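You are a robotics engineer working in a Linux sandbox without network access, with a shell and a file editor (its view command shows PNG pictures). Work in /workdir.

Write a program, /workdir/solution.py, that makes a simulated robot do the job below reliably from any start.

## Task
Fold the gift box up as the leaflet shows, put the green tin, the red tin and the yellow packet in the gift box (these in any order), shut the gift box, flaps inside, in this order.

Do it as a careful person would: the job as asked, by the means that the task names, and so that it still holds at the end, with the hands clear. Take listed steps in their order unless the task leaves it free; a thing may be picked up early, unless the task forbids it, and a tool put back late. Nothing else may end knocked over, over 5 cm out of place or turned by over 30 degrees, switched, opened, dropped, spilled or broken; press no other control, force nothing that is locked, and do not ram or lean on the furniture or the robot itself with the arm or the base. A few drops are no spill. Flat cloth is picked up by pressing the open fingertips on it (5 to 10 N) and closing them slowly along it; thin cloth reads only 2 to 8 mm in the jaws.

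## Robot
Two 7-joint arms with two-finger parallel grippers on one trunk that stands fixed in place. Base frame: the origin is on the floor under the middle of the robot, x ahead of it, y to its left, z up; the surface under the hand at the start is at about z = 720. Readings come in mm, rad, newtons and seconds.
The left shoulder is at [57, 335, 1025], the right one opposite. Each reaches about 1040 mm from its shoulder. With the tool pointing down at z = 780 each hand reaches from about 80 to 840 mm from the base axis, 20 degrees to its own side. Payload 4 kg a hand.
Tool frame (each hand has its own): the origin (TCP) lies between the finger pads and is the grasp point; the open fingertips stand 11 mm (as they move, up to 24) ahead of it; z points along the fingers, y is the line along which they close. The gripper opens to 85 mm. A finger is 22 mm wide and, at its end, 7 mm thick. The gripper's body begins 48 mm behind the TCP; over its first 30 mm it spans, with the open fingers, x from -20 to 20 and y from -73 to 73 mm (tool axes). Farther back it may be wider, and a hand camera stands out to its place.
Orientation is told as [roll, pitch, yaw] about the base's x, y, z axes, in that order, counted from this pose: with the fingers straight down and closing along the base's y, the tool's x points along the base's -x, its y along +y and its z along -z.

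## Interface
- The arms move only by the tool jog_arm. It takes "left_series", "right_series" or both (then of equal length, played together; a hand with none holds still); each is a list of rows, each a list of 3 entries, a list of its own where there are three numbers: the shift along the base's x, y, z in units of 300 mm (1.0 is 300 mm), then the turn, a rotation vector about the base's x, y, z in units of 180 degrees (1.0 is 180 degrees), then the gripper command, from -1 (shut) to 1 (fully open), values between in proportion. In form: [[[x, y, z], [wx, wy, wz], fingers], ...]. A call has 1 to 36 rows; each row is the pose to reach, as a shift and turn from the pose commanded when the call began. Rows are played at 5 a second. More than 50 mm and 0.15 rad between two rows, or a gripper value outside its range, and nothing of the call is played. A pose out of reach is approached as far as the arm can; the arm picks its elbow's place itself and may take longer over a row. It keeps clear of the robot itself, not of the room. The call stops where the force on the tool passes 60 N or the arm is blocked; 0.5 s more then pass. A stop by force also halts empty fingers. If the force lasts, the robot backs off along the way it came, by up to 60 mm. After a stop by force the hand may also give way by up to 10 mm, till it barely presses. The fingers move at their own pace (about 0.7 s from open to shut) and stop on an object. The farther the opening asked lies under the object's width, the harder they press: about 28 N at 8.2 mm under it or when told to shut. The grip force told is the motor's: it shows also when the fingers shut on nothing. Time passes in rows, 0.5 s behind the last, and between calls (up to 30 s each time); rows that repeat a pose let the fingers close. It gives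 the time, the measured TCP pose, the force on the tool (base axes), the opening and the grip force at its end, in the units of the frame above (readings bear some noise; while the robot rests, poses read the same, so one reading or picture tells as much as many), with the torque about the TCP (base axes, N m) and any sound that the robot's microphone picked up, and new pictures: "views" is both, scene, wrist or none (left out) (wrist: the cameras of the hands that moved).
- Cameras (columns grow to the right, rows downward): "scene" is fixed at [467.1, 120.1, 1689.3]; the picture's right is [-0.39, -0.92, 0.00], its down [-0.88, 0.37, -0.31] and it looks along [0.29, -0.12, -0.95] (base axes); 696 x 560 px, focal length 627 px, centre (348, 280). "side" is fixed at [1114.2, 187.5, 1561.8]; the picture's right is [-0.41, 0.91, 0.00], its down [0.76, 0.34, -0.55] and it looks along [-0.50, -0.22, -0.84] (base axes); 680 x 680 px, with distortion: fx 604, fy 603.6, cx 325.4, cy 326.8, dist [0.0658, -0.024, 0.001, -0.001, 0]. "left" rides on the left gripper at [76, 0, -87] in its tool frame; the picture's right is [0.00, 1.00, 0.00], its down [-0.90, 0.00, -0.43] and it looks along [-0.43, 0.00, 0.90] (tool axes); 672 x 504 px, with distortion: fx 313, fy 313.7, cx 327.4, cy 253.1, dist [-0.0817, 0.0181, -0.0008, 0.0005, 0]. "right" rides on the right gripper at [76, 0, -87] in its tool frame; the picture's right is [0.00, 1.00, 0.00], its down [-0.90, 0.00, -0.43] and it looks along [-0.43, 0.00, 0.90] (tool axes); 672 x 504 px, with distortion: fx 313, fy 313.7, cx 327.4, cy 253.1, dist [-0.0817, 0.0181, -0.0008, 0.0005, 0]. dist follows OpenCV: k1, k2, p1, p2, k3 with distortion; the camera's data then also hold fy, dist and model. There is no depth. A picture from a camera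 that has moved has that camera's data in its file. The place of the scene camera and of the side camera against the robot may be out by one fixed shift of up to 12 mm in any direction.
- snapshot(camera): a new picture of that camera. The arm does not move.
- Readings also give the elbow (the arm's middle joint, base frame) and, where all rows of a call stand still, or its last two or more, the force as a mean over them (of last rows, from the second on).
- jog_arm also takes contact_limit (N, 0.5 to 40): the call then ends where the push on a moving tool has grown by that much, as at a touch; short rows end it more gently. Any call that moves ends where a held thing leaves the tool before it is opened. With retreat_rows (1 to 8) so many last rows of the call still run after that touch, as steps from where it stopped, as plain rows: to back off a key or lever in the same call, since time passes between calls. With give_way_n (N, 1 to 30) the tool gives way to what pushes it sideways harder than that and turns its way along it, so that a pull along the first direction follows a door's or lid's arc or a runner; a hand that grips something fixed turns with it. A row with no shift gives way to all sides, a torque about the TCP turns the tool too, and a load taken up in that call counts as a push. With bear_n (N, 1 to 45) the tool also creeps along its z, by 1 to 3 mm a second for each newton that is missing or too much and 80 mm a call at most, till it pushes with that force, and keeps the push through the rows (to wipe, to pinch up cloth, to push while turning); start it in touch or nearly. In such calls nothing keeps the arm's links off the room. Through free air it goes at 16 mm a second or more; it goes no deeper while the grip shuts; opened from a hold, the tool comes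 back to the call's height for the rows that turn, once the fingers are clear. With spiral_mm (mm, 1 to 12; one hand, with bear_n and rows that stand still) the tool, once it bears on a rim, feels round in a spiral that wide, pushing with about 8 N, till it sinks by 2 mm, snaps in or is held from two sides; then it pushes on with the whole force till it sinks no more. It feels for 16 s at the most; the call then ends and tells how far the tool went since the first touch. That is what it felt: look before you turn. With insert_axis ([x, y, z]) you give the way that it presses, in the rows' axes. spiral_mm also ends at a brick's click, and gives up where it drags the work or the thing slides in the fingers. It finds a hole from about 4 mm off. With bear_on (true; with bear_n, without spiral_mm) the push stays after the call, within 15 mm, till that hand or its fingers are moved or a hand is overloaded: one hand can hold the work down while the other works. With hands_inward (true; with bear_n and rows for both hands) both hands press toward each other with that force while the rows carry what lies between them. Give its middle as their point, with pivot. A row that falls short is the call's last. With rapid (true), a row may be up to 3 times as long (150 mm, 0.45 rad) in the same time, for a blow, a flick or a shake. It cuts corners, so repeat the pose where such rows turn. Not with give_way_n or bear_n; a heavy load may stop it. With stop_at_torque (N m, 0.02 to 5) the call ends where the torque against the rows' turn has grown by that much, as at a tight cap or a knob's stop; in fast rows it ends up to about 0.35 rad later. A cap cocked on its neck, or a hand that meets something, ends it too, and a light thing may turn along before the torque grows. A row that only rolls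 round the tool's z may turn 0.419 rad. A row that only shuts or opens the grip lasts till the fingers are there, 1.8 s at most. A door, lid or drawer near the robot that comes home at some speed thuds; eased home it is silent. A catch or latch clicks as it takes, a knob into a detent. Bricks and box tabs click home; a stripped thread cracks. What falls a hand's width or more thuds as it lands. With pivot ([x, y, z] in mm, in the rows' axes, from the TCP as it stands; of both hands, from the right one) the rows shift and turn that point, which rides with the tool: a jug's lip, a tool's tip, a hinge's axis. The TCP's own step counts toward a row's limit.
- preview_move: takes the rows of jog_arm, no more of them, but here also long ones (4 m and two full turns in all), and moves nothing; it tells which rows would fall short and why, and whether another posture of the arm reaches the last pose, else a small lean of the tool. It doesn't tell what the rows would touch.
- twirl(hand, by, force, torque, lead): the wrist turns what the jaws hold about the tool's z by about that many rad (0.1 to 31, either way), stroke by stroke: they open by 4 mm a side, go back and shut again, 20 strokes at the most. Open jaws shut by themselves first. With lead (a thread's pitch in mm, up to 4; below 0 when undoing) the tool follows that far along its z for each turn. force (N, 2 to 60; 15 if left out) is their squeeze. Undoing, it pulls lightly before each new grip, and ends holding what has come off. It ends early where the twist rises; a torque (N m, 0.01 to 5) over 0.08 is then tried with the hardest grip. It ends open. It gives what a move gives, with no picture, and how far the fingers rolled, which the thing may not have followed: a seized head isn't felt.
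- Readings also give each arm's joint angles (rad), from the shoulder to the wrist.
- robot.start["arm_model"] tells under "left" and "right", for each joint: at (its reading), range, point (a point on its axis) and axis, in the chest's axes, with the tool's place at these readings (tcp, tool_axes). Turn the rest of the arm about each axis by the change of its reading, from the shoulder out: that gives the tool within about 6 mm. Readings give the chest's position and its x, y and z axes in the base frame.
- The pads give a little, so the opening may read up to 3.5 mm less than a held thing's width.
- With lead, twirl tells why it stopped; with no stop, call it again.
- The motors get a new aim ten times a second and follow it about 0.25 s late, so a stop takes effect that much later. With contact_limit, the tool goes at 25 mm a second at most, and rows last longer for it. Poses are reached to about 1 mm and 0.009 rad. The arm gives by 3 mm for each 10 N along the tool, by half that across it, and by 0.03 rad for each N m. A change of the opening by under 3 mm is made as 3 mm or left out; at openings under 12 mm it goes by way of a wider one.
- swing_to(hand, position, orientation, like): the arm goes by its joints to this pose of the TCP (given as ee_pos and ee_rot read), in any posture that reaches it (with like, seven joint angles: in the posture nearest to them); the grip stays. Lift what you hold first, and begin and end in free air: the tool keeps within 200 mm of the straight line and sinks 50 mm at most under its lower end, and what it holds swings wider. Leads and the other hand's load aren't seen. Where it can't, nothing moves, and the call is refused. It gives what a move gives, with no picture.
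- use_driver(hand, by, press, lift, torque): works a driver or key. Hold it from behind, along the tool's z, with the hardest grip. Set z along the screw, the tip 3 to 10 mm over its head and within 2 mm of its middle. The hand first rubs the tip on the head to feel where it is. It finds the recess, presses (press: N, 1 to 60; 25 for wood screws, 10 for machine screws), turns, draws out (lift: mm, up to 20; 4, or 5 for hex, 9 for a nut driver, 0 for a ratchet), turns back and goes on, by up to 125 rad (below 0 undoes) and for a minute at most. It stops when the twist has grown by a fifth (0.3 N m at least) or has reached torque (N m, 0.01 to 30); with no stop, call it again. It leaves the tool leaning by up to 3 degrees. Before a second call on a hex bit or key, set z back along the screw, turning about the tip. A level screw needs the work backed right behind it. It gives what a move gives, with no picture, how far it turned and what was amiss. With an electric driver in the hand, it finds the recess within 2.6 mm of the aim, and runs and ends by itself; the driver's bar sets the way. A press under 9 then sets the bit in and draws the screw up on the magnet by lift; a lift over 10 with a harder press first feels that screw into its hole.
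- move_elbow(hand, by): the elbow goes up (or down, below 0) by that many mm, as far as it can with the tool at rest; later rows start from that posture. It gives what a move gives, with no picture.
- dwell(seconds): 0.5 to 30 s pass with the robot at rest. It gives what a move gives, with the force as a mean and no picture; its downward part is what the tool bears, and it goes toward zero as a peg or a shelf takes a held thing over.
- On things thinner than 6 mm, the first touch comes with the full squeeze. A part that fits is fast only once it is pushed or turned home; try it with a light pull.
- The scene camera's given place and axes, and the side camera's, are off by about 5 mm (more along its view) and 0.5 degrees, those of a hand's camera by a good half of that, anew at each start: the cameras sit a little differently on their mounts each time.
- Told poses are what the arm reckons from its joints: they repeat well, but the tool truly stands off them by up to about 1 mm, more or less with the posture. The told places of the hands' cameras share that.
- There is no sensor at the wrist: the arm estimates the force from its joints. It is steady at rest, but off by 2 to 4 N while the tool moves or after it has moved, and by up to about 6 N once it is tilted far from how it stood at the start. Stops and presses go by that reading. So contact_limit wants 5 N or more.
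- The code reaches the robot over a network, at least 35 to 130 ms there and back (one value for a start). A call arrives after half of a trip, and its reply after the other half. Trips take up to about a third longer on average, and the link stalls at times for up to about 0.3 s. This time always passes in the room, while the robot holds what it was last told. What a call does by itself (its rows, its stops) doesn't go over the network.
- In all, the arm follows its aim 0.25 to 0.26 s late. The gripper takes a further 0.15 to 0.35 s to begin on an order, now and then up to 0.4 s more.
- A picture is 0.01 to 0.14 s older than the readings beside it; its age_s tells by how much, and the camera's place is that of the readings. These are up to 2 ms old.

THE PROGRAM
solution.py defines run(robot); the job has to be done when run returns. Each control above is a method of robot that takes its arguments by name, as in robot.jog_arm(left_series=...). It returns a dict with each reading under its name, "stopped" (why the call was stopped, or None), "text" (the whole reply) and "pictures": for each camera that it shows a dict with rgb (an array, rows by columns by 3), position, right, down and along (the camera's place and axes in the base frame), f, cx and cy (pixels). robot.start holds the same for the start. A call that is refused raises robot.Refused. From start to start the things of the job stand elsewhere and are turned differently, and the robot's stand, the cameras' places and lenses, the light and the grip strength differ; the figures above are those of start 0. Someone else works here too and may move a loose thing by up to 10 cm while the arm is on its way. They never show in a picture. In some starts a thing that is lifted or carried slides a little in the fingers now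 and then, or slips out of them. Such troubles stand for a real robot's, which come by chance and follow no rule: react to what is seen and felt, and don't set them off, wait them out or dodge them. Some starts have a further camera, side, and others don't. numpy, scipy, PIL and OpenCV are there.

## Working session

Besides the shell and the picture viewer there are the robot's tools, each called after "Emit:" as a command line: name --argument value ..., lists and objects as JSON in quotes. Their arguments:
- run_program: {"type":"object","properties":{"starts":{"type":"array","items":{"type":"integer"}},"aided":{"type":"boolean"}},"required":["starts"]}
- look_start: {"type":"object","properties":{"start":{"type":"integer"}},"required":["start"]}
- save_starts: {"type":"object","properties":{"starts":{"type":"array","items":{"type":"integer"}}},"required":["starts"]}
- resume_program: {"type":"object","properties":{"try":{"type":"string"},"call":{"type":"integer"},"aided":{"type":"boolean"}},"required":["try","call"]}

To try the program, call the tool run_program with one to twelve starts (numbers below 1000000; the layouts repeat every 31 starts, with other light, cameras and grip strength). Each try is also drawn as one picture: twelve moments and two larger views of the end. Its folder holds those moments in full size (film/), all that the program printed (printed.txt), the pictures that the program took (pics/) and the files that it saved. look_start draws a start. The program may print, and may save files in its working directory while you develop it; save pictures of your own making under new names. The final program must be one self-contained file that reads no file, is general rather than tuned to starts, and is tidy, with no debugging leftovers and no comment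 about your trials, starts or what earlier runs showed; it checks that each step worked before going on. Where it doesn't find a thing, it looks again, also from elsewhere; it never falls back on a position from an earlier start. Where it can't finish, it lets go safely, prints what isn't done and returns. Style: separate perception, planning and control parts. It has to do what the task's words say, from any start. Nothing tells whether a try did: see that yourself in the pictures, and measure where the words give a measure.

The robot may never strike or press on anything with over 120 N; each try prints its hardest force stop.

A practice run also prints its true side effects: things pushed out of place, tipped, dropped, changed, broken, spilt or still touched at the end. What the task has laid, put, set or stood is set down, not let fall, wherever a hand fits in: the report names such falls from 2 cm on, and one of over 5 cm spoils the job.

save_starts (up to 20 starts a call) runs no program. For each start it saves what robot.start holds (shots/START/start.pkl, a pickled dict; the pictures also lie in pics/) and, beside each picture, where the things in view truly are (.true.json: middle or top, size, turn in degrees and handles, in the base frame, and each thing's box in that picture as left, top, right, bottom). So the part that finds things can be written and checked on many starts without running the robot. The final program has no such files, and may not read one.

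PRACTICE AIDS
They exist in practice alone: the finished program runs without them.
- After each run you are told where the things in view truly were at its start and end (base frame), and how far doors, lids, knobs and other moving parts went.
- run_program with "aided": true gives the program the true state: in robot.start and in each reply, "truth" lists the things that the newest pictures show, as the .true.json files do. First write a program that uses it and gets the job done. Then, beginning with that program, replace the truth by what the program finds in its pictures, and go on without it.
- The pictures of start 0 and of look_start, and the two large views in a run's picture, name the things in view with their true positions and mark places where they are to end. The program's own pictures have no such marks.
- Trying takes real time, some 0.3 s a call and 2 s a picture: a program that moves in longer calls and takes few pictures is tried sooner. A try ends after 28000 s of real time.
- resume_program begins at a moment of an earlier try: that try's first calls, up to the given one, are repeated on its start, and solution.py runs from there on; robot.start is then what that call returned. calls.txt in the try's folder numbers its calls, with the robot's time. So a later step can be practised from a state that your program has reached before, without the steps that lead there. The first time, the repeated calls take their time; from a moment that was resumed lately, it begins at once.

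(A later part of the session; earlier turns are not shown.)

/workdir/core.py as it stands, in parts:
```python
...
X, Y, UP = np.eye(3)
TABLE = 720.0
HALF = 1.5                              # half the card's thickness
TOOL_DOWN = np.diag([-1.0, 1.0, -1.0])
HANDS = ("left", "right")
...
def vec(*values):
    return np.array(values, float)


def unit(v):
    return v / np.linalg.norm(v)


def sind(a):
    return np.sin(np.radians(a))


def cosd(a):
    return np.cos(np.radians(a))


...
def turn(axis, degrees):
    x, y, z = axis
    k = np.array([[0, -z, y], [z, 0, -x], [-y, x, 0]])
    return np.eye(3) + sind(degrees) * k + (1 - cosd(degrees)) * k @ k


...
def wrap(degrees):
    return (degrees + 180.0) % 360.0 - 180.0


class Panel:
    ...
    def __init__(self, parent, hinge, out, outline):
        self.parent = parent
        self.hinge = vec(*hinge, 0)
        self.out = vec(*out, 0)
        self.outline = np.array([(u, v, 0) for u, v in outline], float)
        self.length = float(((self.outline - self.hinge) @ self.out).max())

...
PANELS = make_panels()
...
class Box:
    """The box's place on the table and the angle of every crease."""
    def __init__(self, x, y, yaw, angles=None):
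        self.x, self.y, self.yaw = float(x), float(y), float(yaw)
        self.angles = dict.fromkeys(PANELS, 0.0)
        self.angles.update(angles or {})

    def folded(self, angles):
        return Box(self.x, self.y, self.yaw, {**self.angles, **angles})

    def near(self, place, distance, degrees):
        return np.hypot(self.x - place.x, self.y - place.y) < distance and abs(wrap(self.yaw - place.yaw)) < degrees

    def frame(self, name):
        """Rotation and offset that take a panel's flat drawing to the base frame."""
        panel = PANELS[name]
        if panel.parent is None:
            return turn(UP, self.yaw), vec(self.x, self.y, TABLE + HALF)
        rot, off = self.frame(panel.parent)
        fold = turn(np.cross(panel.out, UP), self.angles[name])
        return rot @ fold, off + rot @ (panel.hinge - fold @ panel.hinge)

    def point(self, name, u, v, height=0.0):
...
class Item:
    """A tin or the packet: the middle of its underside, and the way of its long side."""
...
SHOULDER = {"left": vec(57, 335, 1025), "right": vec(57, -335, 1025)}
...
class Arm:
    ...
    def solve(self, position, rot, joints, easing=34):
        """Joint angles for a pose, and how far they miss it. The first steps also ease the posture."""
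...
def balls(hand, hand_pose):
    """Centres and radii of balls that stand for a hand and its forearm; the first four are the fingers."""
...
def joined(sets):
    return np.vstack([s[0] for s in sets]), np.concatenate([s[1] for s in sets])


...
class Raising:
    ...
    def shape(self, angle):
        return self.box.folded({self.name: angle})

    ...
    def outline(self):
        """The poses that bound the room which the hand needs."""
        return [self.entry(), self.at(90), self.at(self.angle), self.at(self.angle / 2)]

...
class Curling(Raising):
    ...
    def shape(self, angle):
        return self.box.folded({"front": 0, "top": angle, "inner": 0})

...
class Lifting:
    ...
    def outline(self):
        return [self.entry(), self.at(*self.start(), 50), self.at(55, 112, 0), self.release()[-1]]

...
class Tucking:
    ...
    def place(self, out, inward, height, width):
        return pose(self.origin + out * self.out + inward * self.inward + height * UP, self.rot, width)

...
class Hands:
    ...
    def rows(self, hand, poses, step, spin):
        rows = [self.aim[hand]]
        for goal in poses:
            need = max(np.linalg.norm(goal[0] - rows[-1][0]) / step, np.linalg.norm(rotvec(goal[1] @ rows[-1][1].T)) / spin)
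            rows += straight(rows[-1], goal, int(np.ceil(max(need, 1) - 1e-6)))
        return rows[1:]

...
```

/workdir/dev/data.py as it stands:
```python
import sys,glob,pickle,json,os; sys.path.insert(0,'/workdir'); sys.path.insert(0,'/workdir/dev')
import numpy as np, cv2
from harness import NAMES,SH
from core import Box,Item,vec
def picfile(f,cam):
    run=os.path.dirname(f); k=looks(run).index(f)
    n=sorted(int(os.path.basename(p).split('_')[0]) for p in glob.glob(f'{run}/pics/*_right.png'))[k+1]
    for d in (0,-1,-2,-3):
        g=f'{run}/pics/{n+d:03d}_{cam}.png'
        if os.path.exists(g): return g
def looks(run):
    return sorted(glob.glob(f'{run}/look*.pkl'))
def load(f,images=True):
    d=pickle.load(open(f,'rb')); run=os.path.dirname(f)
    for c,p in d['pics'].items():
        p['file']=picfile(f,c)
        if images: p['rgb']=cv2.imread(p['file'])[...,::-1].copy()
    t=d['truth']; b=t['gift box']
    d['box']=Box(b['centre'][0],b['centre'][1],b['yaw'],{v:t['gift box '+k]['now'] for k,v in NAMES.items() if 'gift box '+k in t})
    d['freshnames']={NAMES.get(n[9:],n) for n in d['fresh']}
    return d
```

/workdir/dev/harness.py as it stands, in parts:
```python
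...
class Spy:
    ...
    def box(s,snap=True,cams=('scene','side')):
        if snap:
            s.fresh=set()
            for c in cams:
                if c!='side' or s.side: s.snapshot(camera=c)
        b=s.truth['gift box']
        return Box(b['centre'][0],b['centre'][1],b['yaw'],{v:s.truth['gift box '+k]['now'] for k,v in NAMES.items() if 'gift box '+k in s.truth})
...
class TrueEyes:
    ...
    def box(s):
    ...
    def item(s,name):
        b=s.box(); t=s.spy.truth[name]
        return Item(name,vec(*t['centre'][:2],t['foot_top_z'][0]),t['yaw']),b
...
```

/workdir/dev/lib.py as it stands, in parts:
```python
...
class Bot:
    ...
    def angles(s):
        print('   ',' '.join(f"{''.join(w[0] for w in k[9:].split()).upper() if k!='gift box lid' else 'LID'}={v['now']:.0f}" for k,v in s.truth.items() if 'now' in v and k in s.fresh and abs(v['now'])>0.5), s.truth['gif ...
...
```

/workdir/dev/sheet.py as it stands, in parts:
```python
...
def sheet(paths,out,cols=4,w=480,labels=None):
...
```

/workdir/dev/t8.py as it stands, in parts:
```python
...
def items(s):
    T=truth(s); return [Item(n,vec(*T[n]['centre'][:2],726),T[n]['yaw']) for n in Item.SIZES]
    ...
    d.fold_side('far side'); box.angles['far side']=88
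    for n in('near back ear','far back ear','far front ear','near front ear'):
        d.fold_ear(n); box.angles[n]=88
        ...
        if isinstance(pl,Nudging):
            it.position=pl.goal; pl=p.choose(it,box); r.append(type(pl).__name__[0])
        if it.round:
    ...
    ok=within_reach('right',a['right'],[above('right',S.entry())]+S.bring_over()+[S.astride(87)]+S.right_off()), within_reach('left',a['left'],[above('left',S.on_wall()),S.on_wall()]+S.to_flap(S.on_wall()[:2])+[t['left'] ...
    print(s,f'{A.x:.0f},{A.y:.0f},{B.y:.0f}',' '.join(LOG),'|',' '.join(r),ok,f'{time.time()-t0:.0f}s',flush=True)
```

```bash
cd /workdir && python3 - <<'E'
s=open('core.py').read()
def rep(a,b,n=1):
    global s
    assert s.count(a)==n,(a,s.count(a))
    s=s.replace(a,b)
rep('''        self.outline = np.array([(u, v, 0) for u, v in outline], float)
''','''        self.axis = np.cross(self.out, UP)
        self.outline = np.array([(u, v, 0) for u, v in outline], float)
''')
rep('''        self.angles.update(angles or {})
''','''        self.angles.update(angles or {})
        self.frames = {"base": (turn(UP, self.yaw), vec(self.x, self.y, TABLE + HALF))}
''')
rep('''        panel = PANELS[name]
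        if panel.parent is None:
            return turn(UP, self.yaw), vec(self.x, self.y, TABLE + HALF)
        rot, off = self.frame(panel.parent)
        fold = turn(np.cross(panel.out, UP), self.angles[name])
        return rot @ fold, off + rot @ (panel.hinge - fold @ panel.hinge)
''','''        if name not in self.frames:
            panel = PANELS[name]
            rot, off = self.frame(panel.parent)
            fold = turn(panel.axis, self.angles[name])
            self.frames[name] = rot @ fold, off + rot @ (panel.hinge - fold @ panel.hinge)
        return self.frames[name]
''')
rep('''    def near(self, place''','''    def placed(self, x, y, yaw):
        return Box(x, y, yaw, self.angles)

    def near(self, place''')
open('core.py','w').write(s)
t=open('dev/t8.py').read()
import re
t=re.sub(r"box\.angles\[([^\]]*)\]=(\d+)",r"box=box.folded({\1:\2})",t)
t=re.sub(r"box\.angles\.update\(([^)]*)\)",r"box=box.folded(dict(\1))",t)
open('dev/t8.py','w').write(t)
E
cat > sight.py <<'E'
from core import *


# ----------------------------------------------------------------------------
# Perception
# ----------------------------------------------------------------------------
def rise(values, low, high):
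    return np.clip((values - low) / (high - low), 0, 1)


def sample(image, pixels, outside=0.0):
    """An image's values at an array of pixel positions."""
    flat = np.clip(pixels.reshape(1, -1, 2), -9, 9999).astype(np.float32)
    if not flat.size:
        return np.zeros(pixels.shape[:-1])
    parts = [cv2.remap(image, part, None, cv2.INTER_LINEAR, borderValue=outside)
             for part in np.array_split(flat, flat.shape[1] // 30000 + 1, axis=1)]
    return np.hstack(parts).reshape(pixels.shape[:-1])


class View:
    """One picture without its distortion and colour cast, and the part of it that the arms leave free."""

    def __init__(self, name, picture, error, arms):
        self.name = name
        self.focal = vec(picture["f"], picture.get("fy", picture["f"]))
        self.centre = vec(picture["cx"], picture["cy"])
        self.told = vec(*picture["position"]), np.array([picture[axis] for axis in ("right", "down", "along")], float)
        self.mount(error)
        rgb = np.asarray(picture["rgb"], np.float32)
        self.size = rgb.shape[:2]
        if "dist" in picture:
            matrix = np.vstack([np.column_stack([np.diag(self.focal), self.centre]), UP])
            maps = cv2.initUndistortRectifyMap(matrix, vec(*picture["dist"]), None, matrix, self.size[::-1], cv2.CV_32FC1)
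            rgb = cv2.remap(rgb, *maps, cv2.INTER_LINEAR, borderMode=cv2.BORDER_REPLICATE)
        red, green, blue = np.log(cv2.GaussianBlur(rgb, (0, 0), 0.7) + 8).transpose(2, 0, 1)
        self.light = (red + green + blue) / 3
        warm, tint = red - blue, green - (red + blue) / 2
        grey = (abs(warm) < 0.25) & (abs(tint) < 0.12) & (self.light > 4.2) & (rgb.max(axis=2) < 245)
        self.warm, self.tint = (c - (np.median(c[grey]) if grey.any() else 0) for c in (warm, tint))
        smooth = cv2.GaussianBlur(self.tint, (0, 0), 1.5)
        vivid = rise(abs(smooth), 0.11, 0.16)
        self.card = rise(self.warm, 0.04, 0.36) * rise(smooth, -0.03, -0.005) * (1 - vivid)
        self.free = self.clear_of(arms)
        self.plain = self.free * (1 - vivid)
        self.evidence = rise(self.card, 0.5, 0.8) - rise(self.card, 0.5, 0.2) * self.plain

    def mount(self, error):
        """Corrects the camera's told place by a shift and a turn in its own axes."""
        position, axes = self.told
        self.position = position + error[:3] @ axes
        self.axes = Rotation.from_rotvec(error[3:], degrees=True).as_matrix() @ axes

    def rays(self, pixels):
        return np.concatenate([(pixels - self.centre) / self.focal, np.ones((*pixels.shape[:-1], 1))], axis=-1) @ self.axes

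    def clear_of(self, arms):
        rays = self.rays(np.dstack(np.meshgrid(np.arange(2, self.size[1], 4), np.arange(2, self.size[0], 4))))
        offsets = arms[0] - self.position
        tangent = (offsets ** 2).sum(axis=1) - arms[1] ** 2
        ahead = rays / np.linalg.norm(rays, axis=-1, keepdims=True) @ offsets[tangent > 0].T
        free = (ahead < np.sqrt(tangent[tangent > 0])).all(axis=-1)
        return cv2.resize(free.astype(np.float32), self.size[::-1])

    def project(self, points):
        local = (points - self.position) @ self.axes.T
        return local[..., :2] / np.maximum(local[..., 2:], 1) * self.focal + self.centre

    def on_plane(self, pixels, height):
        rays = self.rays(pixels)
        return self.position + rays * (height - self.position[2]) / np.minimum(rays[..., 2:], -1e-3)

    def faces(self, points):
        return ((points - self.position) @ self.axes[2]).min() > 40

    def cover(self, solids):
        """The pixels covered by convex solids, each given by its corners."""
        mask = np.zeros(self.size, np.uint8)
        for corners in solids:
            cv2.fillConvexPoly(mask, cv2.convexHull(np.round(8 * self.project(corners)).astype(np.int32)), 1, shift=3)
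        return mask

    def across(self, points, tangents):
        """Where points of an edge lie in the picture, and the edge's normal there."""
        pixels = self.project(points)
        step = self.project(points + tangents) - pixels
        return pixels, step[:, ::-1] * vec(1, -1) / (np.linalg.norm(step, axis=1, keepdims=True) + 1e-6)


def total(image, mask):
    return cv2.mean(image, mask)[0] * cv2.countNonZero(mask)


def rim_of(outline, spacing=6.0):
    """Evenly spread points of an outline, each with its tangent."""
    return np.array([(a + part * (b - a), unit(b - a)) for a, b in zip(outline, np.roll(outline, 1, axis=0))
                     for count in [int(np.linalg.norm(b - a) / spacing)] for part in (np.arange(count) + 0.5) / max(count, 1)])


RIMS = {name: rim_of(panel.outline) for name, panel in PANELS.items()}
RIM_PANEL = np.concatenate([[name] * len(rim) for name, rim in RIMS.items()])
BOUNDS = np.array([(p.outline.min(axis=0)[:2], p.outline.max(axis=0)[:2]) for p in PANELS.values()])


class Figure:
    """A guess of the box, to be compared with pictures."""

    def __init__(self, box):
        frames = [box.frame(name) for name in PANELS]
        self.rots, self.offs = (np.array(part) for part in zip(*frames))
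        self.points = np.vstack([rim[:, 0] @ rot.T + off for rim, (rot, off) in zip(RIMS.values(), frames)])
        self.tangents = np.vstack([rim[:, 1] @ rot.T for rim, (rot, _) in zip(RIMS.values(), frames)])
        self.normals = np.repeat(self.rots[:, :, 2], [len(rim) for rim in RIMS.values()], axis=0)
        self.solids = [np.vstack([panel.outline - HALF * UP, panel.outline + HALF * UP]) @ rot.T + off
                       for panel, (rot, off) in zip(PANELS.values(), frames)]

    def overlap(self, view):
        """How much card there is where the guess has it, less how much of anything else, in pixels."""
        return total(view.evidence, view.cover(self.solids))

    def in_sight(self, points, eye):
        eye = np.einsum("kji,kj->ki", self.rots, eye - self.offs)
        local = np.einsum("kji,nkj->nki", self.rots, points[:, None] - self.offs)
        part = local[..., 2:] / (local[..., 2:] - eye[:, 2:] + 1e-9)
        hit = (local + part * (eye - local))[..., :2]
        return ~((part > 0) & (part < 1) & (abs(local[..., 2:]) > 1) & (hit > BOUNDS[:, 0]) & (hit < BOUNDS[:, 1])).all(axis=2).any(axis=1)

    def contrast(self, view, names):
        """How well the picture bears out the edges of some panels, also where card lies behind them."""
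        chosen = np.flatnonzero(np.isin(RIM_PANEL, names))
        chosen = chosen[self.in_sight(self.points[chosen], view.position)]
        pixels, normals = view.across(self.points[chosen], self.tangents[chosen])
        length = 6 * np.linalg.norm(view.project(self.points[chosen] + self.tangents[chosen]) - pixels, axis=1)
        probes = pixels[:, None] + np.linspace(-3, 3, 5)[:, None] * normals[:, None]
        trusted = np.maximum(sample(view.plain, probes), sample(view.card, probes) > 0.7).min(axis=1)
        trusted *= sample(view.card, probes).max(axis=1) > 0.5
        return (length * trusted) @ (rise(np.ptp(sample(view.light, probes), axis=1), 0.05, 0.25) - 0.5)


class Outline:
    """The points of a guess that lie on its silhouette in one view, and how far off the card's edge is seen."""

    def __init__(self, figure, view, reach):
        self.view = view
        mask = view.cover(figure.solids).astype(np.float32)
        pixels, normals = view.across(figure.points, figure.tangents)
        thick = ((view.project(figure.points + HALF * figure.normals) - pixels) * normals).sum(axis=1)
        index, sign = np.tile(np.arange(len(pixels)), 2), np.repeat((1, -1), len(pixels))
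        normals, face = sign[:, None] * normals[index], HALF * sign * np.sign(thick[index])
        pixels = pixels[index] + abs(thick[index, None]) * normals

        def along(steps):
            return pixels[:, None] + np.asarray(steps)[:, None] * normals[:, None]

        keep = (sample(mask, along((2.0, 4.5, 7.0)), 1.0).max(axis=1) < 0.5) & (sample(view.plain, along((-3.0, 3.0))).min(axis=1) > 0.5)
        self.index, self.face, self.normals = index[keep], face[keep, None], normals[keep]
        steps = np.arange(-reach - 1.5, reach + 1.6, 0.5)
        probes = along(steps)[keep]
        card = sample(view.card, probes)
        drop = (card[:, :-6] - card[:, 6:]) * sample(view.plain, probes)[:, 6:]
        best = (drop - 0.2 * abs(steps[3:-3]) / reach).argmax(axis=1)
        weights = np.maximum(drop - 0.2, 0) * (abs(np.arange(drop.shape[1]) - best[:, None]) <= 4)
        self.offsets = weights @ steps[3:-3] / (weights.sum(axis=1) + 1e-9)
        self.found = drop.max(axis=1) > 0.4
        self.targets = (pixels[keep] * self.normals).sum(axis=1) + self.offsets

    def misses(self, figure):
        pixels = self.view.project(figure.points[self.index] + self.face * figure.normals[self.index])
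        return ((pixels * self.normals).sum(axis=1) - self.targets)[self.found]


def robust_step(misses, values, spread, scale):
    """One step of a fit that ignores stray misses. The values are expected within their spread of zero."""
    now = misses(values)
    slopes = np.column_stack([(misses(values + 0.05 * step) - now) / 0.05 for step in np.eye(len(values))])
    change = np.zeros(len(values))
    for _ in range(4):
        weighted = slopes.T / (1 + ((now + slopes @ change) / scale) ** 2) / 6
        change = np.linalg.solve(weighted @ slopes + np.diag(spread ** -2.0), -weighted @ now - values / spread ** 2)
    return values + change


def settle(box, views, moving=(), reaches=(12, 6, 4, 3)):
    """Fits the box's place and its raised creases to the card's silhouette."""
    names = [name for name in PANELS if name != "inner" and (name in moving or abs(box.angles[name]) > 4)]
    spread = vec(30, 30, 10, *[8 if name in moving else 2 for name in names])

    def changed(values):
        return Box(box.x + values[0], box.y + values[1], box.yaw + values[2],
                   {**box.angles, **{name: box.angles[name] + value for name, value in zip(names, values[3:])}})

    def misses(values):
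        figure = Figure(changed(values))
        return np.concatenate([outline.misses(figure) for outline in outlines])

    values = np.zeros(len(spread))
    for reach in reaches:
        outlines = [Outline(Figure(changed(values)), view, reach) for view in views]
        values = robust_step(misses, values, spread, reach / 3)
    return changed(values)


def support(box, views):
    """The share of the guessed silhouette that is seen where it should be, and the number of such points."""
    outlines = [Outline(Figure(box), view, 4) for view in views]
    good = np.concatenate([outline.found & (abs(outline.offsets) < 2.2) for outline in outlines])
    return good.sum() / (len(good) + 10), good.sum()


def calibrate(box, views):
    """Finds the cameras' mounting errors and the blank's place from pictures of the flat blank."""
    cameras = sorted({view.name for view in views})
    spread = vec(30, 30, 10, *[s for name in cameras for s in ([2, 2, 3, 0.2, 0.2, 0.2] if name in HANDS else [7, 7, 9, 0.4, 0.4, 0.4])])

    def changed(values):
        errors = dict(zip(cameras, values[3:].reshape(-1, 6)))
        for view in views:
            view.mount(errors[view.name])
        return box.placed(box.x + values[0], box.y + values[1], box.yaw + values[2]), errors

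    def misses(values):
        figure = Figure(changed(values)[0])
        return np.concatenate([outline.misses(figure) for outline in outlines])

    values = np.zeros(len(spread))
    for reach in (18, 12, 6, 4, 3):
        figure = Figure(changed(values)[0])
        outlines = [Outline(figure, view, reach) for view in views]
        values = robust_step(misses, values, spread, reach / 3)
    return changed(values)


def climb(score, start, steps, halvings):
    """Goes uphill from start, one value at a time, in ever shorter steps."""
    best, steps = (score(start), start), np.diag(steps)
    for _ in range(halvings + 1):
        for _ in range(8):
            before = best
            for step in (*steps, *-steps):
                best = max(best, (score(best[1] + step), best[1] + step), key=lambda option: option[0])
            if best is before:
                break
        steps = steps / 2
    return best


def likely_places(box, views, around):
    """Where a box of this shape might stand: near its last place, or else anywhere within reach."""
    solids = Figure(box.placed(0, 0, 0)).solids

    def score(place):
        moved = [solid @ turn(UP, place[2]).T + vec(*place[:2], 0) for solid in solids]
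        return sum(total(view.evidence, view.cover(moved)) for view in views if view.faces(np.vstack(moved)))

    starts = [vec(box.x, box.y, box.yaw)]
    if not around:
        starts = sorted((vec(*p) for p in product(range(440, 800, 70), range(-380, 180, 70), range(0, 360, 30))), key=score)[-5:]
    return [box.placed(*climb(score, start, vec(24, 24, 8), 2)[1]) for start in starts]


def arm_balls(reading):
    """Balls that cover both arms as they stand."""
    sets = []
    for hand in HANDS:
        hand_pose = (*measured_pose(reading, hand), reading[hand + "_width"])
        centres, radii = (part[:-6] for part in balls(hand, hand_pose))
        elbow = vec(*reading[hand + "_elbow"])
        links = np.vstack([np.linspace(centres[-1], elbow, 8), np.linspace(elbow, SHOULDER[hand], 10)])
        sets += [(centres, radii + 3), (links, np.full(len(links), 58))]
    return joined(sets)


def measured_pose(reading, hand):
    rot = Rotation.from_euler("xyz", reading[hand + "_ee_rot"]).as_matrix() @ TOOL_DOWN
    return vec(*reading[hand + "_ee_pos"]), rot
E
cat > dev/p1.py <<'E'
import sys,time; sys.path.insert(0,'/workdir/dev')
from data import *
from sight import *
def views_of(d,err={},cams=('scene','side','left','right')):
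    a=arm_balls(d['reading']); return [View(c,p,err.get(c,np.zeros(6)),a) for c,p in d['pics'].items() if c in cams]
def draw(v,box,reach=4):
    im=cv2.cvtColor((np.clip(v.light-3,0,2.5)*70).astype(np.uint8),cv2.COLOR_GRAY2BGR).astype(np.float32)
    im[...,2]+=v.card*80; im[...,0]+=(1-v.free)*70; im=np.clip(im,0,255).astype(np.uint8)
    F=Figure(box)
    if v.faces(F.points):
        o=Outline(F,v,reach); px=v.project(F.points[o.index]+o.face*F.normals[o.index])
        for p in v.project(F.points[F.in_sight(F.points,v.position)]): cv2.circle(im,tuple(np.round(p).astype(int)),0,(255,255,255),-1)
        for p,f,k in zip(px,o.found,o.offsets): cv2.circle(im,tuple(np.round(p).astype(int)),1,(0,255,0) if f and abs(k)<2.2 else (255,0,255),-1)
    return im
def finetruth(d):
    b=d['box']; t=d['truth']; P=[];Q=[]
    if 'gift box lid flap' in t and 'gift box inner wall' in t and abs(b.angles['flap'])+abs(b.angles['top'])<3:
        w=vec(*t['gift box lid flap']['centre'])-vec(*t['gift box inner wall']['centre'])
        return b.placed(b.x,b.y,np.degrees(np.arctan2(w[1],w[0]))-90)
    return b
def calib(run,cams=('scene','side','left','right')):
    L=looks(run); D=[load(f) for f in L[:3]]
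    V=[views_of(d,cams=cams) for d in D]
    opts=[settle(b,V[0]) for b in likely_places(Box(0,0,0),V[0],False)]
    b0=max(opts,key=lambda b:support(b,V[0])[0])
    b,err=calibrate(b0,[v for vs in V for v in vs if v.faces(Figure(b0).points)])
    return b0,b,err,V,finetruth(D[2])
if __name__=='__main__':
    from sheet import sheet
    for s in sys.argv[1:]:
        t0=time.time(); b0,b,err,V,T=calib(f'runs/054_start{s}')
        f=lambda b:f'{b.x-T.x:.1f},{b.y-T.y:.1f},{wrap(b.yaw-T.yaw):.2f}'
        print(s,f(b0),'->',f(b),[f'{support(b,v)[0]:.2f}' for v in V],' '.join(c+str(np.round(e,1)) for c,e in err.items() if c in HANDS),f'{time.time()-t0:.1f}s')
    sheet([draw(v,b) for v in V[1]],'dev/a.png',2,672)
E
python3 dev/p1.py 22 6 2 3 4
```

```text
22 -0.8,3.3,0.15 -> -0.3,-0.4,0.08 ['0.98', '0.95', '0.94'] left[-2.6  0.7  0.4  0.  -0.   0.2] right[-2.8 -1.  -4.1 -0.  -0.1  0.3] 2.0s
6 -6.3,-2.0,-0.24 -> -1.0,0.2,0.22 ['0.97', '0.93', '0.95'] left[ 0.2  0.2  3.5  0.1 -0.1  0.5] right[-5.5  2.3  2.   0.1  0.2  0.1] 2.1s
2 -1.6,7.9,0.29 -> -0.5,-0.7,-0.05 ['0.98', '0.93', '0.93'] left[ 1.1  0.9 -1.3  0.1 -0.1 -0. ] right[ 0.9 -1.9  0.8  0.1 -0.1 -0.1] 2.0s
3 -3.1,0.8,0.09 -> -0.7,-0.7,0.23 ['0.98', '0.96', '0.91'] left[-1.3  1.3 -4.3  0.2 -0.1  0.4] right[ 0.2  1.7 -0.4  0.   0.1  0.5] 2.0s
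4 -4.3,3.8,0.09 -> 0.4,-0.0,0.05 ['0.99', '0.95', '0.95'] left[-0.7  3.2 -0.7  0.1  0.   0.2] right[ 1.2  5.2 -4.4  0.1  0.  -0.2] 2.0s
```

View /workdir/dev/a.png

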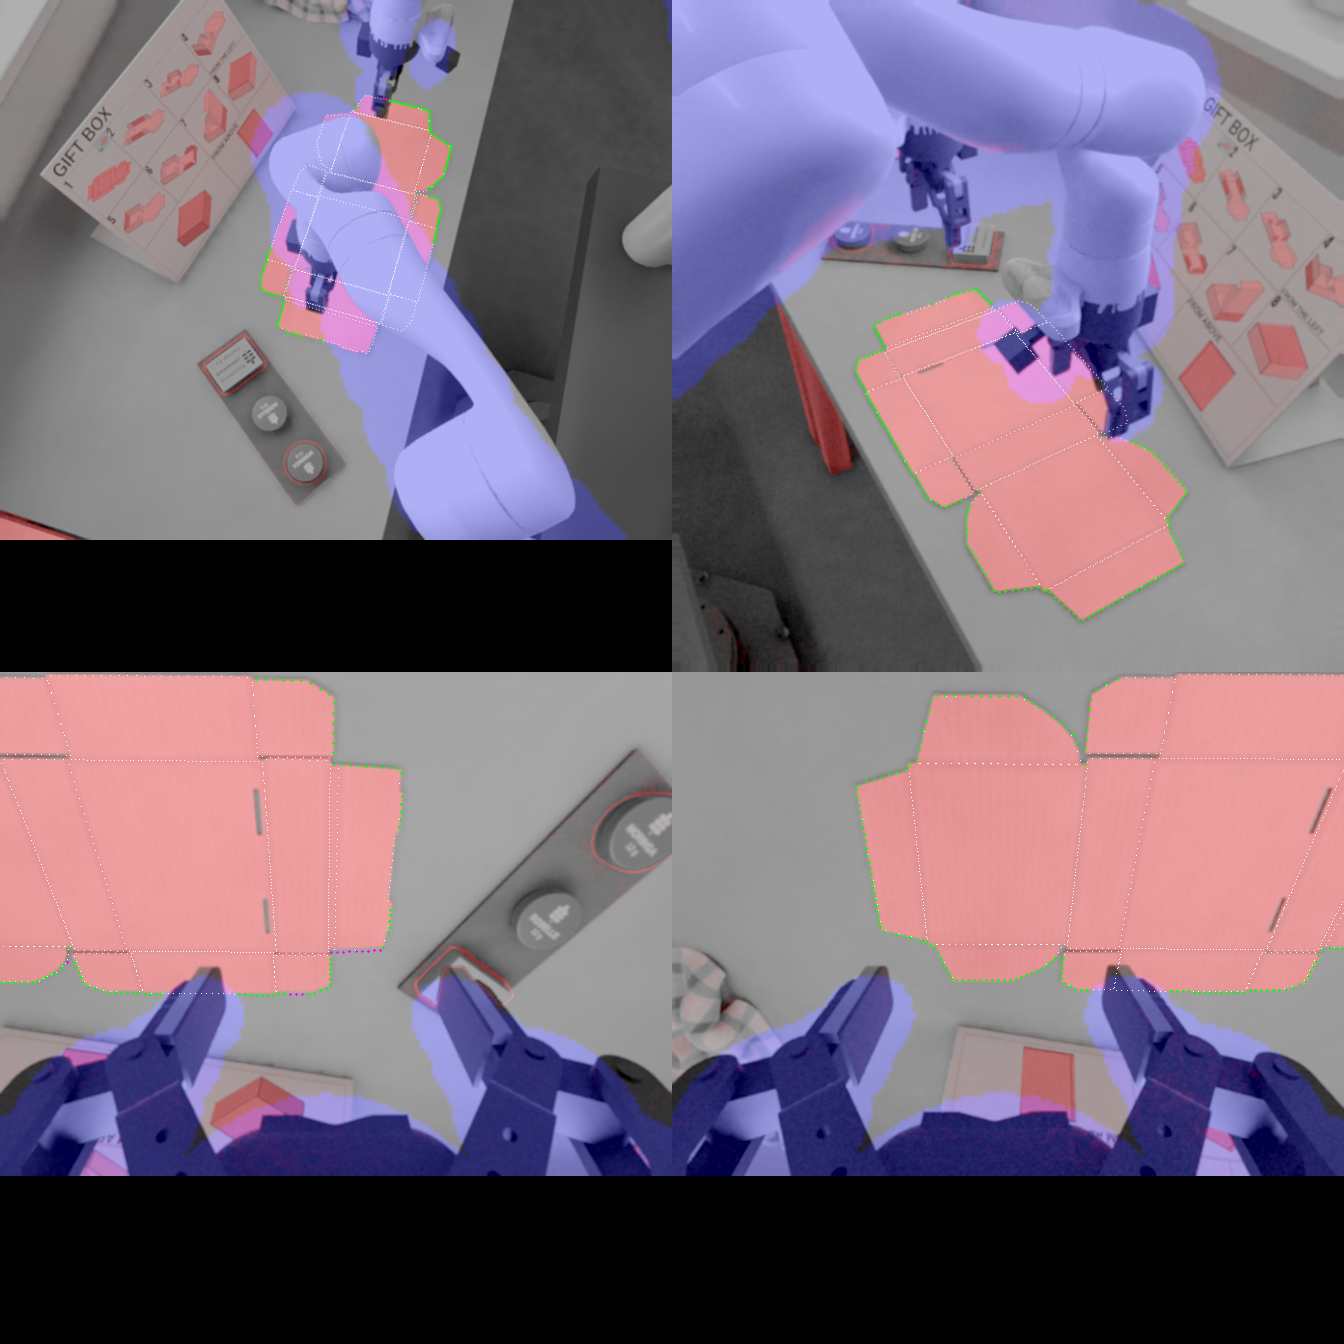

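```bash
cd /workdir && python3 - <<'E'
s=open('sight.py').read()
s=s.replace("(centres, radii + 3)","(centres, radii + 6)")
i=s.index('def arm_balls')
s=s[:i]+'''def bent(box, angles):
    """The box with some creases set. The top strip is too narrow to be seen, so its angle stands for the inner wall's too."""
    if "top" in angles:
        top = np.interp(angles["top"], (0, 70, 120, 180), (0, 62, 62, 90))
        angles = {**angles, "top": top, "inner": angles["top"] - top}
    return box.folded(angles)


def angles_of(name, step):
    low, high = {"ear": (-45, 105), "top": (0, 180), "wing": (0, 120), "flap": (0, 105)}.get(name.split()[-1], (0, 95))
    return np.arange(low, high + 1, step)


def borne_by(names):
    """These panels and all that hang on them."""
    more = [name for name, panel in PANELS.items() if panel.parent in names and name not in names]
    return borne_by([*names, *more]) if more else list(names)


def read_creases(box, views, names):
    """Searches some creases over their whole range. Also returns by how much the first one's angle beats all far from it."""
    panels = borne_by(names)

    def score(guess):
        figure = Figure(guess)
        return sum(figure.overlap(view) + 8 * figure.contrast(view, panels) for view in views)

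    if len(names) > 1:
        box = max((bent(box, dict(zip(names, pair))) for pair in product(angles_of(names[0], 15), angles_of(names[1], 15))), key=score)
    for name in reversed(names):
        angles = angles_of(name, 5)
        scores = np.array([score(bent(box, {name: angle})) for angle in angles])
        best = angles[scores.argmax()]
        box, lead = bent(box, {name: best}), scores.max() - scores[abs(angles - best) > 25].max()
    return box, lead


def table_edge(views):
    """The x of the table's near edge, where the dark floor gives way to the light top."""
    xs = np.arange(260, 600, 2.0)
    points = np.array([[(x, y, TABLE) for x in xs] for y in range(-500, 200, 6)])
    steps = 0
    for view in views:
        pixels = view.project(points)
        light, free = sample(view.light, pixels), sample(view.free, pixels) > 0.99
        steps += (np.clip(light[:, 4:] - light[:, :-4], -0.6, 0.6) * (free[:, 4:] & free[:, :-4])).sum(axis=0)
    return xs[2:-2][np.convolve(steps, np.ones(3), "same").argmax()]


def colour_of(view, name):
    """How much each pixel has an item's colour, from 0 to 1."""
    warm, tint = view.warm, view.tint
    if name == "green tin":
        return rise(tint - 0.6 * np.maximum(warm - 0.1, 0), 0.1, 0.22)
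    if name == "red tin":
        return rise(-tint, 0.11, 0.22) * rise(warm, 0.25, 0.4)
    return rise(tint, 0.12, 0.22) * rise(warm - 1.3 * tint, 0.0, 0.15)


def solid_of(item):
    if item.round:
        rim = item.width / 2 * np.array([(cosd(a), sind(a), 0) for a in range(0, 360, 18)])
    else:
        rim = np.array(list(product((-0.5, 0.5), (-0.5, 0.5), (0,)))) * vec(item.length, item.width, 0) @ turn(UP, item.yaw).T
    return item.position + np.vstack([rim, rim + item.HEIGHT * UP])


def find_item(name, box, views, edge):
    """Fits an item to the patches of its colour. Returns it with the share of it that shows, or None."""
    figure = Figure(box)
    walls = [solid for solid, rot in zip(figure.solids, figure.rots) if rot[2, 2] < 0.95]
    evidence, starts = [], []
    for view in views:
        colour = colour_of(view, name)
        patches = np.zeros(view.size, np.uint8)
        for contour in cv2.findContours(cv2.morphologyEx((colour > 0.5).astype(np.uint8), cv2.MORPH_CLOSE, np.ones((5, 5))),
                                        cv2.RETR_EXTERNAL, cv2.CHAIN_APPROX_SIMPLE)[0]:
            rim = view.on_plane(cv2.convexHull(contour)[:, 0], TABLE + 22)
            share = cv2.contourArea(rim[:, :2].astype(np.float32)) / np.prod(Item.SIZES[name])
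            middle = (rim.min(axis=0) + rim.max(axis=0)) / 2
            if 0.15 < share < 2.2 and edge < middle[0] < 1050 and abs(middle[1]) < 600:
                cv2.fillConvexPoly(patches, cv2.convexHull(contour), 1)
                starts.append(middle)
        hidden = view.cover(walls) if view.faces(figure.points) else 0
        evidence.append((patches - (1.0 - patches) * view.free * (1 - hidden)).astype(np.float32))

    def item_at(values):
        return Item(name, values[:3], values[3])

    def score(values):
        solid = solid_of(item_at(values))
        return sum(total(image, view.cover([solid])) for view, image in zip(views, evidence) if view.faces(solid))

    if not starts:
        return None
    yaws = (0,) if Item.SIZES[name][0] == Item.SIZES[name][1] else range(0, 180, 15)
    start = max((vec(*middle[:2], TABLE + 4, yaw) for middle in starts for yaw in yaws), key=score)
    return max(climb(lambda v: score(vec(*v[:2], height, v[2])), start[[0, 1, 3]], vec(4, 4, 6), 3) + (height,)
               for height in (TABLE, TABLE + 6))


'''+s[i:]
s+='''

class Eyes:
    """Takes pictures, and keeps what is known of the box from one look to the next."""

    def __init__(self, robot, hands):
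        self.robot, self.hands = robot, hands
        self.errors = {name: np.zeros(6) for name in robot.start["pictures"]}
        self.known = self.edge = self.seen_at = self.pictures = None

    def views(self):
        reading = self.hands.reading
        if self.seen_at is not reading:
            arms = arm_balls(reading)
            self.pictures = [View(name, self.robot.snapshot(camera=name)["pictures"][name], error, arms)
                             for name, error in self.errors.items()]
            self.seen_at = reading
        return [view for view in self.pictures if view.position[2] > TABLE + 200]

    def facing(self, box):
        points = Figure(box).points
        return [view for view in self.views() if view.faces(points)]

    def interpret(self, box, creases):
        views, lead = self.facing(box), np.inf
        box = settle(box, views)
        if creases:
            box, lead = read_creases(box, views, creases)
            box = settle(box, views, creases, (6, 4, 3))
        return (*support(box, views), lead, box)

    def box(self, creases=()):
        best = self.interpret(self.known, creases)
        for around in (True, False):
            if best[0] < 0.6:
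                best = max([best] + [self.interpret(box, creases) for box in likely_places(best[-1], self.views(), around)], key=lambda b: b[0])
        self.quality = best[:3]
        self.known = best[-1]
        return self.known
'''
open('sight.py','w').write(s)
E
cat > dev/p2.py <<'E'
import sys,time; sys.path.insert(0,'/workdir/dev')
from p1 import *
def creases(tag):
    if not tag.startswith('after'): return ()
    n=tag.replace('after fold the ','')
    if n.endswith('side'): return (n,n.replace('side','back ear'),n.replace('side','front ear'))
    if 'wall' in n or n=='front': return ('front','top')
    if n=='back' or 'shut' in n: return ('back','lid','flap')
    return (n,) if n in PANELS else ()
class Fake:
    def __init__(s,cams): s.start={'pictures':dict.fromkeys(cams)}
    def snapshot(s,camera): return {'pictures':s.d['pics']}
def angerr(b,d):
    T=d['box']; e={n:b.angles[n]-T.angles[n] for n in PANELS if n in d['freshnames'] and n not in('top','inner')}
    if 'top' in d['freshnames']: e['top']=b.angles['top']+b.angles['inner']-T.angles['top']-T.angles['inner']
    return e
def go(run,cams,verbose=False):
    t0=time.time(); b0,b,err,V,T=calib(run,cams); F=Fake(cams); E=Eyes(F,F); E.errors=err; E.known=b; rows=[]
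    for i,f in list(enumerate(looks(run)))[3:]:
        F.d=d=load(f); F.reading=d['reading']; T=finetruth(d)
        if d['tag']=='after slide the box': E.known=E.known.placed(T.x+4,T.y-4,T.yaw+1)
        cr=creases(d['tag']); b=E.box(cr); e=angerr(b,d); n=max(e,key=lambda n:abs(e[n])) if e else 'front'
        r=(b.x-T.x,b.y-T.y,wrap(b.yaw-T.yaw),abs(e.get(n,0)),*E.quality); rows.append(r)
        if verbose or np.hypot(*r[:2])>2.6 or abs(r[2])>1.1 or r[3]>7 or r[4]<.65 or r[6]<150:
            print(f"  {run[-7:]} {i} {d['tag'][:24]}: {r[0]:.1f},{r[1]:.1f},{r[2]:.1f} {SH[n]}{e.get(n,0):+.0f} sup {r[4]:.2f}/{r[5]} lead {r[6]:.0f}",flush=True)
    R=np.array(rows); print(run,'mean',R[:,:3].mean(0).round(1),'sd',R[:,:3].std(0).round(1),'ang',R[:,3].mean().round(1),'sup',R[:,4].mean().round(2),f'{time.time()-t0:.0f}s',flush=True)
if __name__=='__main__':
    cv2.setNumThreads(1); cams=('scene','left','right') if sys.argv[1]=='3' else ('scene','side','left','right')
    for s in sys.argv[2:]: go(s if '/' in s else f'runs/054_start{s}',cams)
E
export OMP_NUM_THREADS=1 OPENBLAS_NUM_THREADS=1; (python3 dev/p2.py 3 4 2 > /tmp/a.txt 2>&1 & python3 dev/p2.py 4 4 2 > /tmp/b.txt 2>&1; wait); cat /tmp/a.txt; echo; cat /tmp/b.txt
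```

```text
  _start4 9 after slide the box: -0.1,0.2,-10.7 NBE+1 sup 0.95/302 lead inf
  _start4 13 fold the near back ear: -2.6,-0.4,0.0 NBE+1 sup 0.91/376 lead inf
  _start4 27 after raise the inner wa: -2.7,-1.4,0.5 top-16 sup 0.84/293 lead 8633
  _start4 28 fold the front: -0.1,-0.2,0.5 top-12 sup 0.94/315 lead inf
  _start4 29 fold the front: -1.4,-0.0,0.7 top-9 sup 0.82/202 lead inf
  _start4 32 lock the front wall: -2.7,-1.5,0.1 NFE-5 sup 0.91/363 lead inf
  _start4 33 after lock the front wal: -0.2,-0.4,-0.0 top-170 sup 0.88/219 lead 3814
  _start4 35 slide the box: 0.2,-0.3,0.3 top-172 sup 0.94/489 lead inf
  _start4 36 after slide the box: -0.2,0.2,0.2 top-173 sup 0.95/441 lead inf
  _start4 37 fold the near wing: 0.1,0.1,0.1 top-173 sup 0.92/196 lead inf
  _start4 38 fold the near wing: 0.0,-0.3,0.1 top-173 sup 0.94/215 lead inf
  _start4 39 after fold the near wing: 0.1,0.0,-0.1 top-173 sup 0.96/281 lead 1296
  _start4 40 fold the far wing: -1.3,-0.5,-0.2 top-174 sup 0.93/532 lead inf
  _start4 42 after fold the far wing: -0.4,0.3,0.7 top-174 sup 0.95/461 lead 1680
  _start4 43 fold the flap: 0.3,-0.1,0.5 top-174 sup 0.96/268 lead inf
  _start4 44 fold the flap: 0.4,0.4,-0.4 top-174 sup 0.94/223 lead inf
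  _start4 45 after fold the flap: 0.4,-0.3,0.3 top-173 sup 0.93/243 lead 1739
  _start4 46 fold the back: -1.2,-2.4,0.4 top-174 sup 0.89/315 lead inf
  _start4 47 fold the back: 0.2,-0.7,0.3 top-173 sup 0.96/382 lead inf
  _start4 48 after fold the back: -0.8,-0.4,0.4 top-173 sup 0.96/437 lead 10664
  _start4 49 green tin: -0.6,-1.4,0.5 top-173 sup 0.88/289 lead inf
  _start4 50 green tin: -0.5,-0.1,0.5 top-174 sup 0.96/463 lead inf
  _start4 51 green tin: -2.5,-0.3,0.4 top-174 sup 0.81/170 lead inf
  _start4 52 green tin: 0.5,-0.2,0.2 top-174 sup 0.95/188 lead inf
  _start4 53 green tin: -2.3,-0.4,0.2 top-174 sup 0.82/158 lead inf
  _start4 54 red tin: -0.2,-0.8,0.4 top-174 sup 0.98/480 lead inf
  _start4 55 red tin: -2.1,-0.4,0.3 top-174 sup 0.84/182 lead inf
  _start4 56 red tin: -0.9,-0.4,0.4 top-174 sup 0.85/250 lead inf
  _start4 57 red tin: -1.3,-0.3,0.2 top-174 sup 0.77/167 lead inf
  _start4 58 yellow packet: -0.2,-0.5,0.4 top-174 sup 0.97/402 lead inf
  _start4 59 yellow packet: -1.6,-0.4,0.4 top-174 sup 0.86/255 lead inf
  _start4 60 shut the lid: -1.0,-2.3,0.6 top-174 sup 0.91/386 lead inf
  _start4 61 after shut the lid: -0.6,-1.3,-0.1 top-174 sup 0.71/296 lead 19391
  _start4 62 end: -0.3,0.2,-0.2 top-174 sup 0.96/254 lead inf
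runs/054_start4 mean [-0.6 -0.4  0. ] sd [0.9 0.6 1.4] ang 83.0 sup 0.92 14s
  _start2 9 after slide the box: -0.5,-0.4,-20.8 NBE+1 sup 0.96/354 lead inf
  _start2 21 after fold the far front: 0.3,-0.8,-0.1 FFE-9 sup 0.93/321 lead 940
  _start2 22 fold the near front ear: -0.4,-1.0,0.2 FFE-9 sup 0.96/400 lead inf
  _start2 23 fold the near front ear: 0.2,1.3,0.2 FFE-9 sup 0.94/288 lead inf
  _start2 24 after fold the near fron: -0.6,1.7,0.1 FFE-9 sup 0.91/274 lead 12
  _start2 25 raise the inner wall: -0.9,-1.1,0.2 FFE-9 sup 0.97/376 lead inf
  _start2 26 raise the inner wall: -0.3,1.0,0.0 FFE-9 sup 0.95/197 lead inf
  _start2 27 after raise the inner wa: 0.0,-1.2,-0.6 FFE-9 sup 0.97/389 lead 14499
  _start2 28 fold the front: -0.5,-1.5,-0.5 FFE-9 sup 0.95/383 lead inf
  _start2 29 fold the front: -0.0,0.3,-0.6 FFE-9 sup 0.95/298 lead inf
  _start2 30 after fold the front: -0.2,-0.9,-0.1 FFE-7 sup 0.92/245 lead 13505
  _start2 31 lock the front wall: -0.9,-1.5,-0.5 FFE-7 sup 0.98/495 lead inf
  _start2 32 lock the front wall: 0.3,-1.0,-0.5 FFE-7 sup 0.91/436 lead inf
  _start2 33 after lock the front wal: -0.9,-0.9,0.2 FFE-8 sup 0.92/195 lead 3746
  _start2 36 after slide the box: -0.4,-1.4,0.1 FFE-7 sup 0.96/408 lead inf
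  _start2 38 fold the near wing: -0.4,-1.9,0.0 FFE-7 sup 0.93/342 lead inf
  _start2 48 after fold the back: 0.0,-1.5,0.2 lid+9 sup 0.86/430 lead 14774
  _start2 49 green tin: 0.7,0.4,0.3 lid+8 sup 0.92/300 lead inf
  _start2 50 green tin: 0.4,-0.8,0.4 lid+8 sup 0.97/399 lead inf
  _start2 51 green tin: 0.5,-1.5,0.3 lid+8 sup 0.95/202 lead inf
  _start2 52 green tin: 1.0,0.1,0.1 lid+7 sup 0.93/138 lead inf
  _start2 61 after shut the lid: 0.3,0.0,0.3 flap+8 sup 0.91/503 lead 22698
runs/054_start2 mean [ 0.1 -0.8 -0.3] sd [0.6 0.8 2.7] ang 4.6 sup 0.94 14s

  _start4 9 after slide the box: -0.5,-0.2,-10.7 NFE+0 sup 0.92/534 lead inf
  _start4 61 after shut the lid: -0.4,-0.2,-0.0 flap-17 sup 0.87/587 lead 30141
runs/054_start4 mean [-0.4 -0.4  0. ] sd [0.5 0.5 1.4] ang 2.5 sup 0.95 18s
  _start2 9 after slide the box: -0.5,-0.5,-20.8 NS+1 sup 0.95/586 lead inf
  _start2 21 after fold the far front: 0.0,-0.9,0.0 FFE-9 sup 0.91/514 lead 925
  _start2 22 fold the near front ear: -0.6,-1.0,0.2 FFE-9 sup 0.95/635 lead inf
  _start2 23 fold the near front ear: 0.1,-0.4,0.2 FFE-9 sup 0.91/459 lead inf
  _start2 24 after fold the near fron: -0.1,-0.7,0.2 FFE-9 sup 0.90/442 lead 243
  _start2 25 raise the inner wall: -0.7,-1.2,0.2 FFE-9 sup 0.96/612 lead inf
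  _start2 26 raise the inner wall: -0.3,-1.1,0.0 FFE-9 sup 0.92/387 lead inf
  _start2 27 after raise the inner wa: -0.1,-1.3,-0.6 FFE-9 sup 0.95/572 lead 16599
  _start2 28 fold the front: -0.4,-1.5,-0.5 FFE-9 sup 0.94/593 lead inf
  _start2 29 fold the front: -0.0,-1.0,-0.6 FFE-9 sup 0.93/473 lead inf
  _start2 30 after fold the front: 0.1,-1.6,-0.5 FFE-8 sup 0.92/423 lead 15450
  _start2 31 lock the front wall: -0.8,-1.5,-0.5 FFE-8 sup 0.96/709 lead inf
  _start2 32 lock the front wall: -0.0,-1.2,-0.5 FFE-8 sup 0.92/589 lead inf
  _start2 33 after lock the front wal: -0.7,-0.9,0.2 FFE-9 sup 0.93/402 lead 5556
  _start2 35 slide the box: -0.5,-0.8,0.1 FFE-7 sup 0.95/608 lead inf
  _start2 36 after slide the box: -0.3,-1.5,0.1 FFE-8 sup 0.94/552 lead inf
  _start2 38 fold the near wing: -0.5,-1.6,0.1 FFE-8 sup 0.94/478 lead inf
  _start2 48 after fold the back: -0.2,-1.4,0.4 lid+8 sup 0.80/465 lead 14973
  _start2 49 green tin: 0.6,0.7,0.4 lid+7 sup 0.94/455 lead inf
  _start2 61 after shut the lid: 0.4,-0.5,0.2 flap+8 sup 0.94/781 lead 27949
runs/054_start2 mean [-0.  -1.  -0.3] sd [0.5 0.6 2.7] ang 4.7 sup 0.94 18s
```

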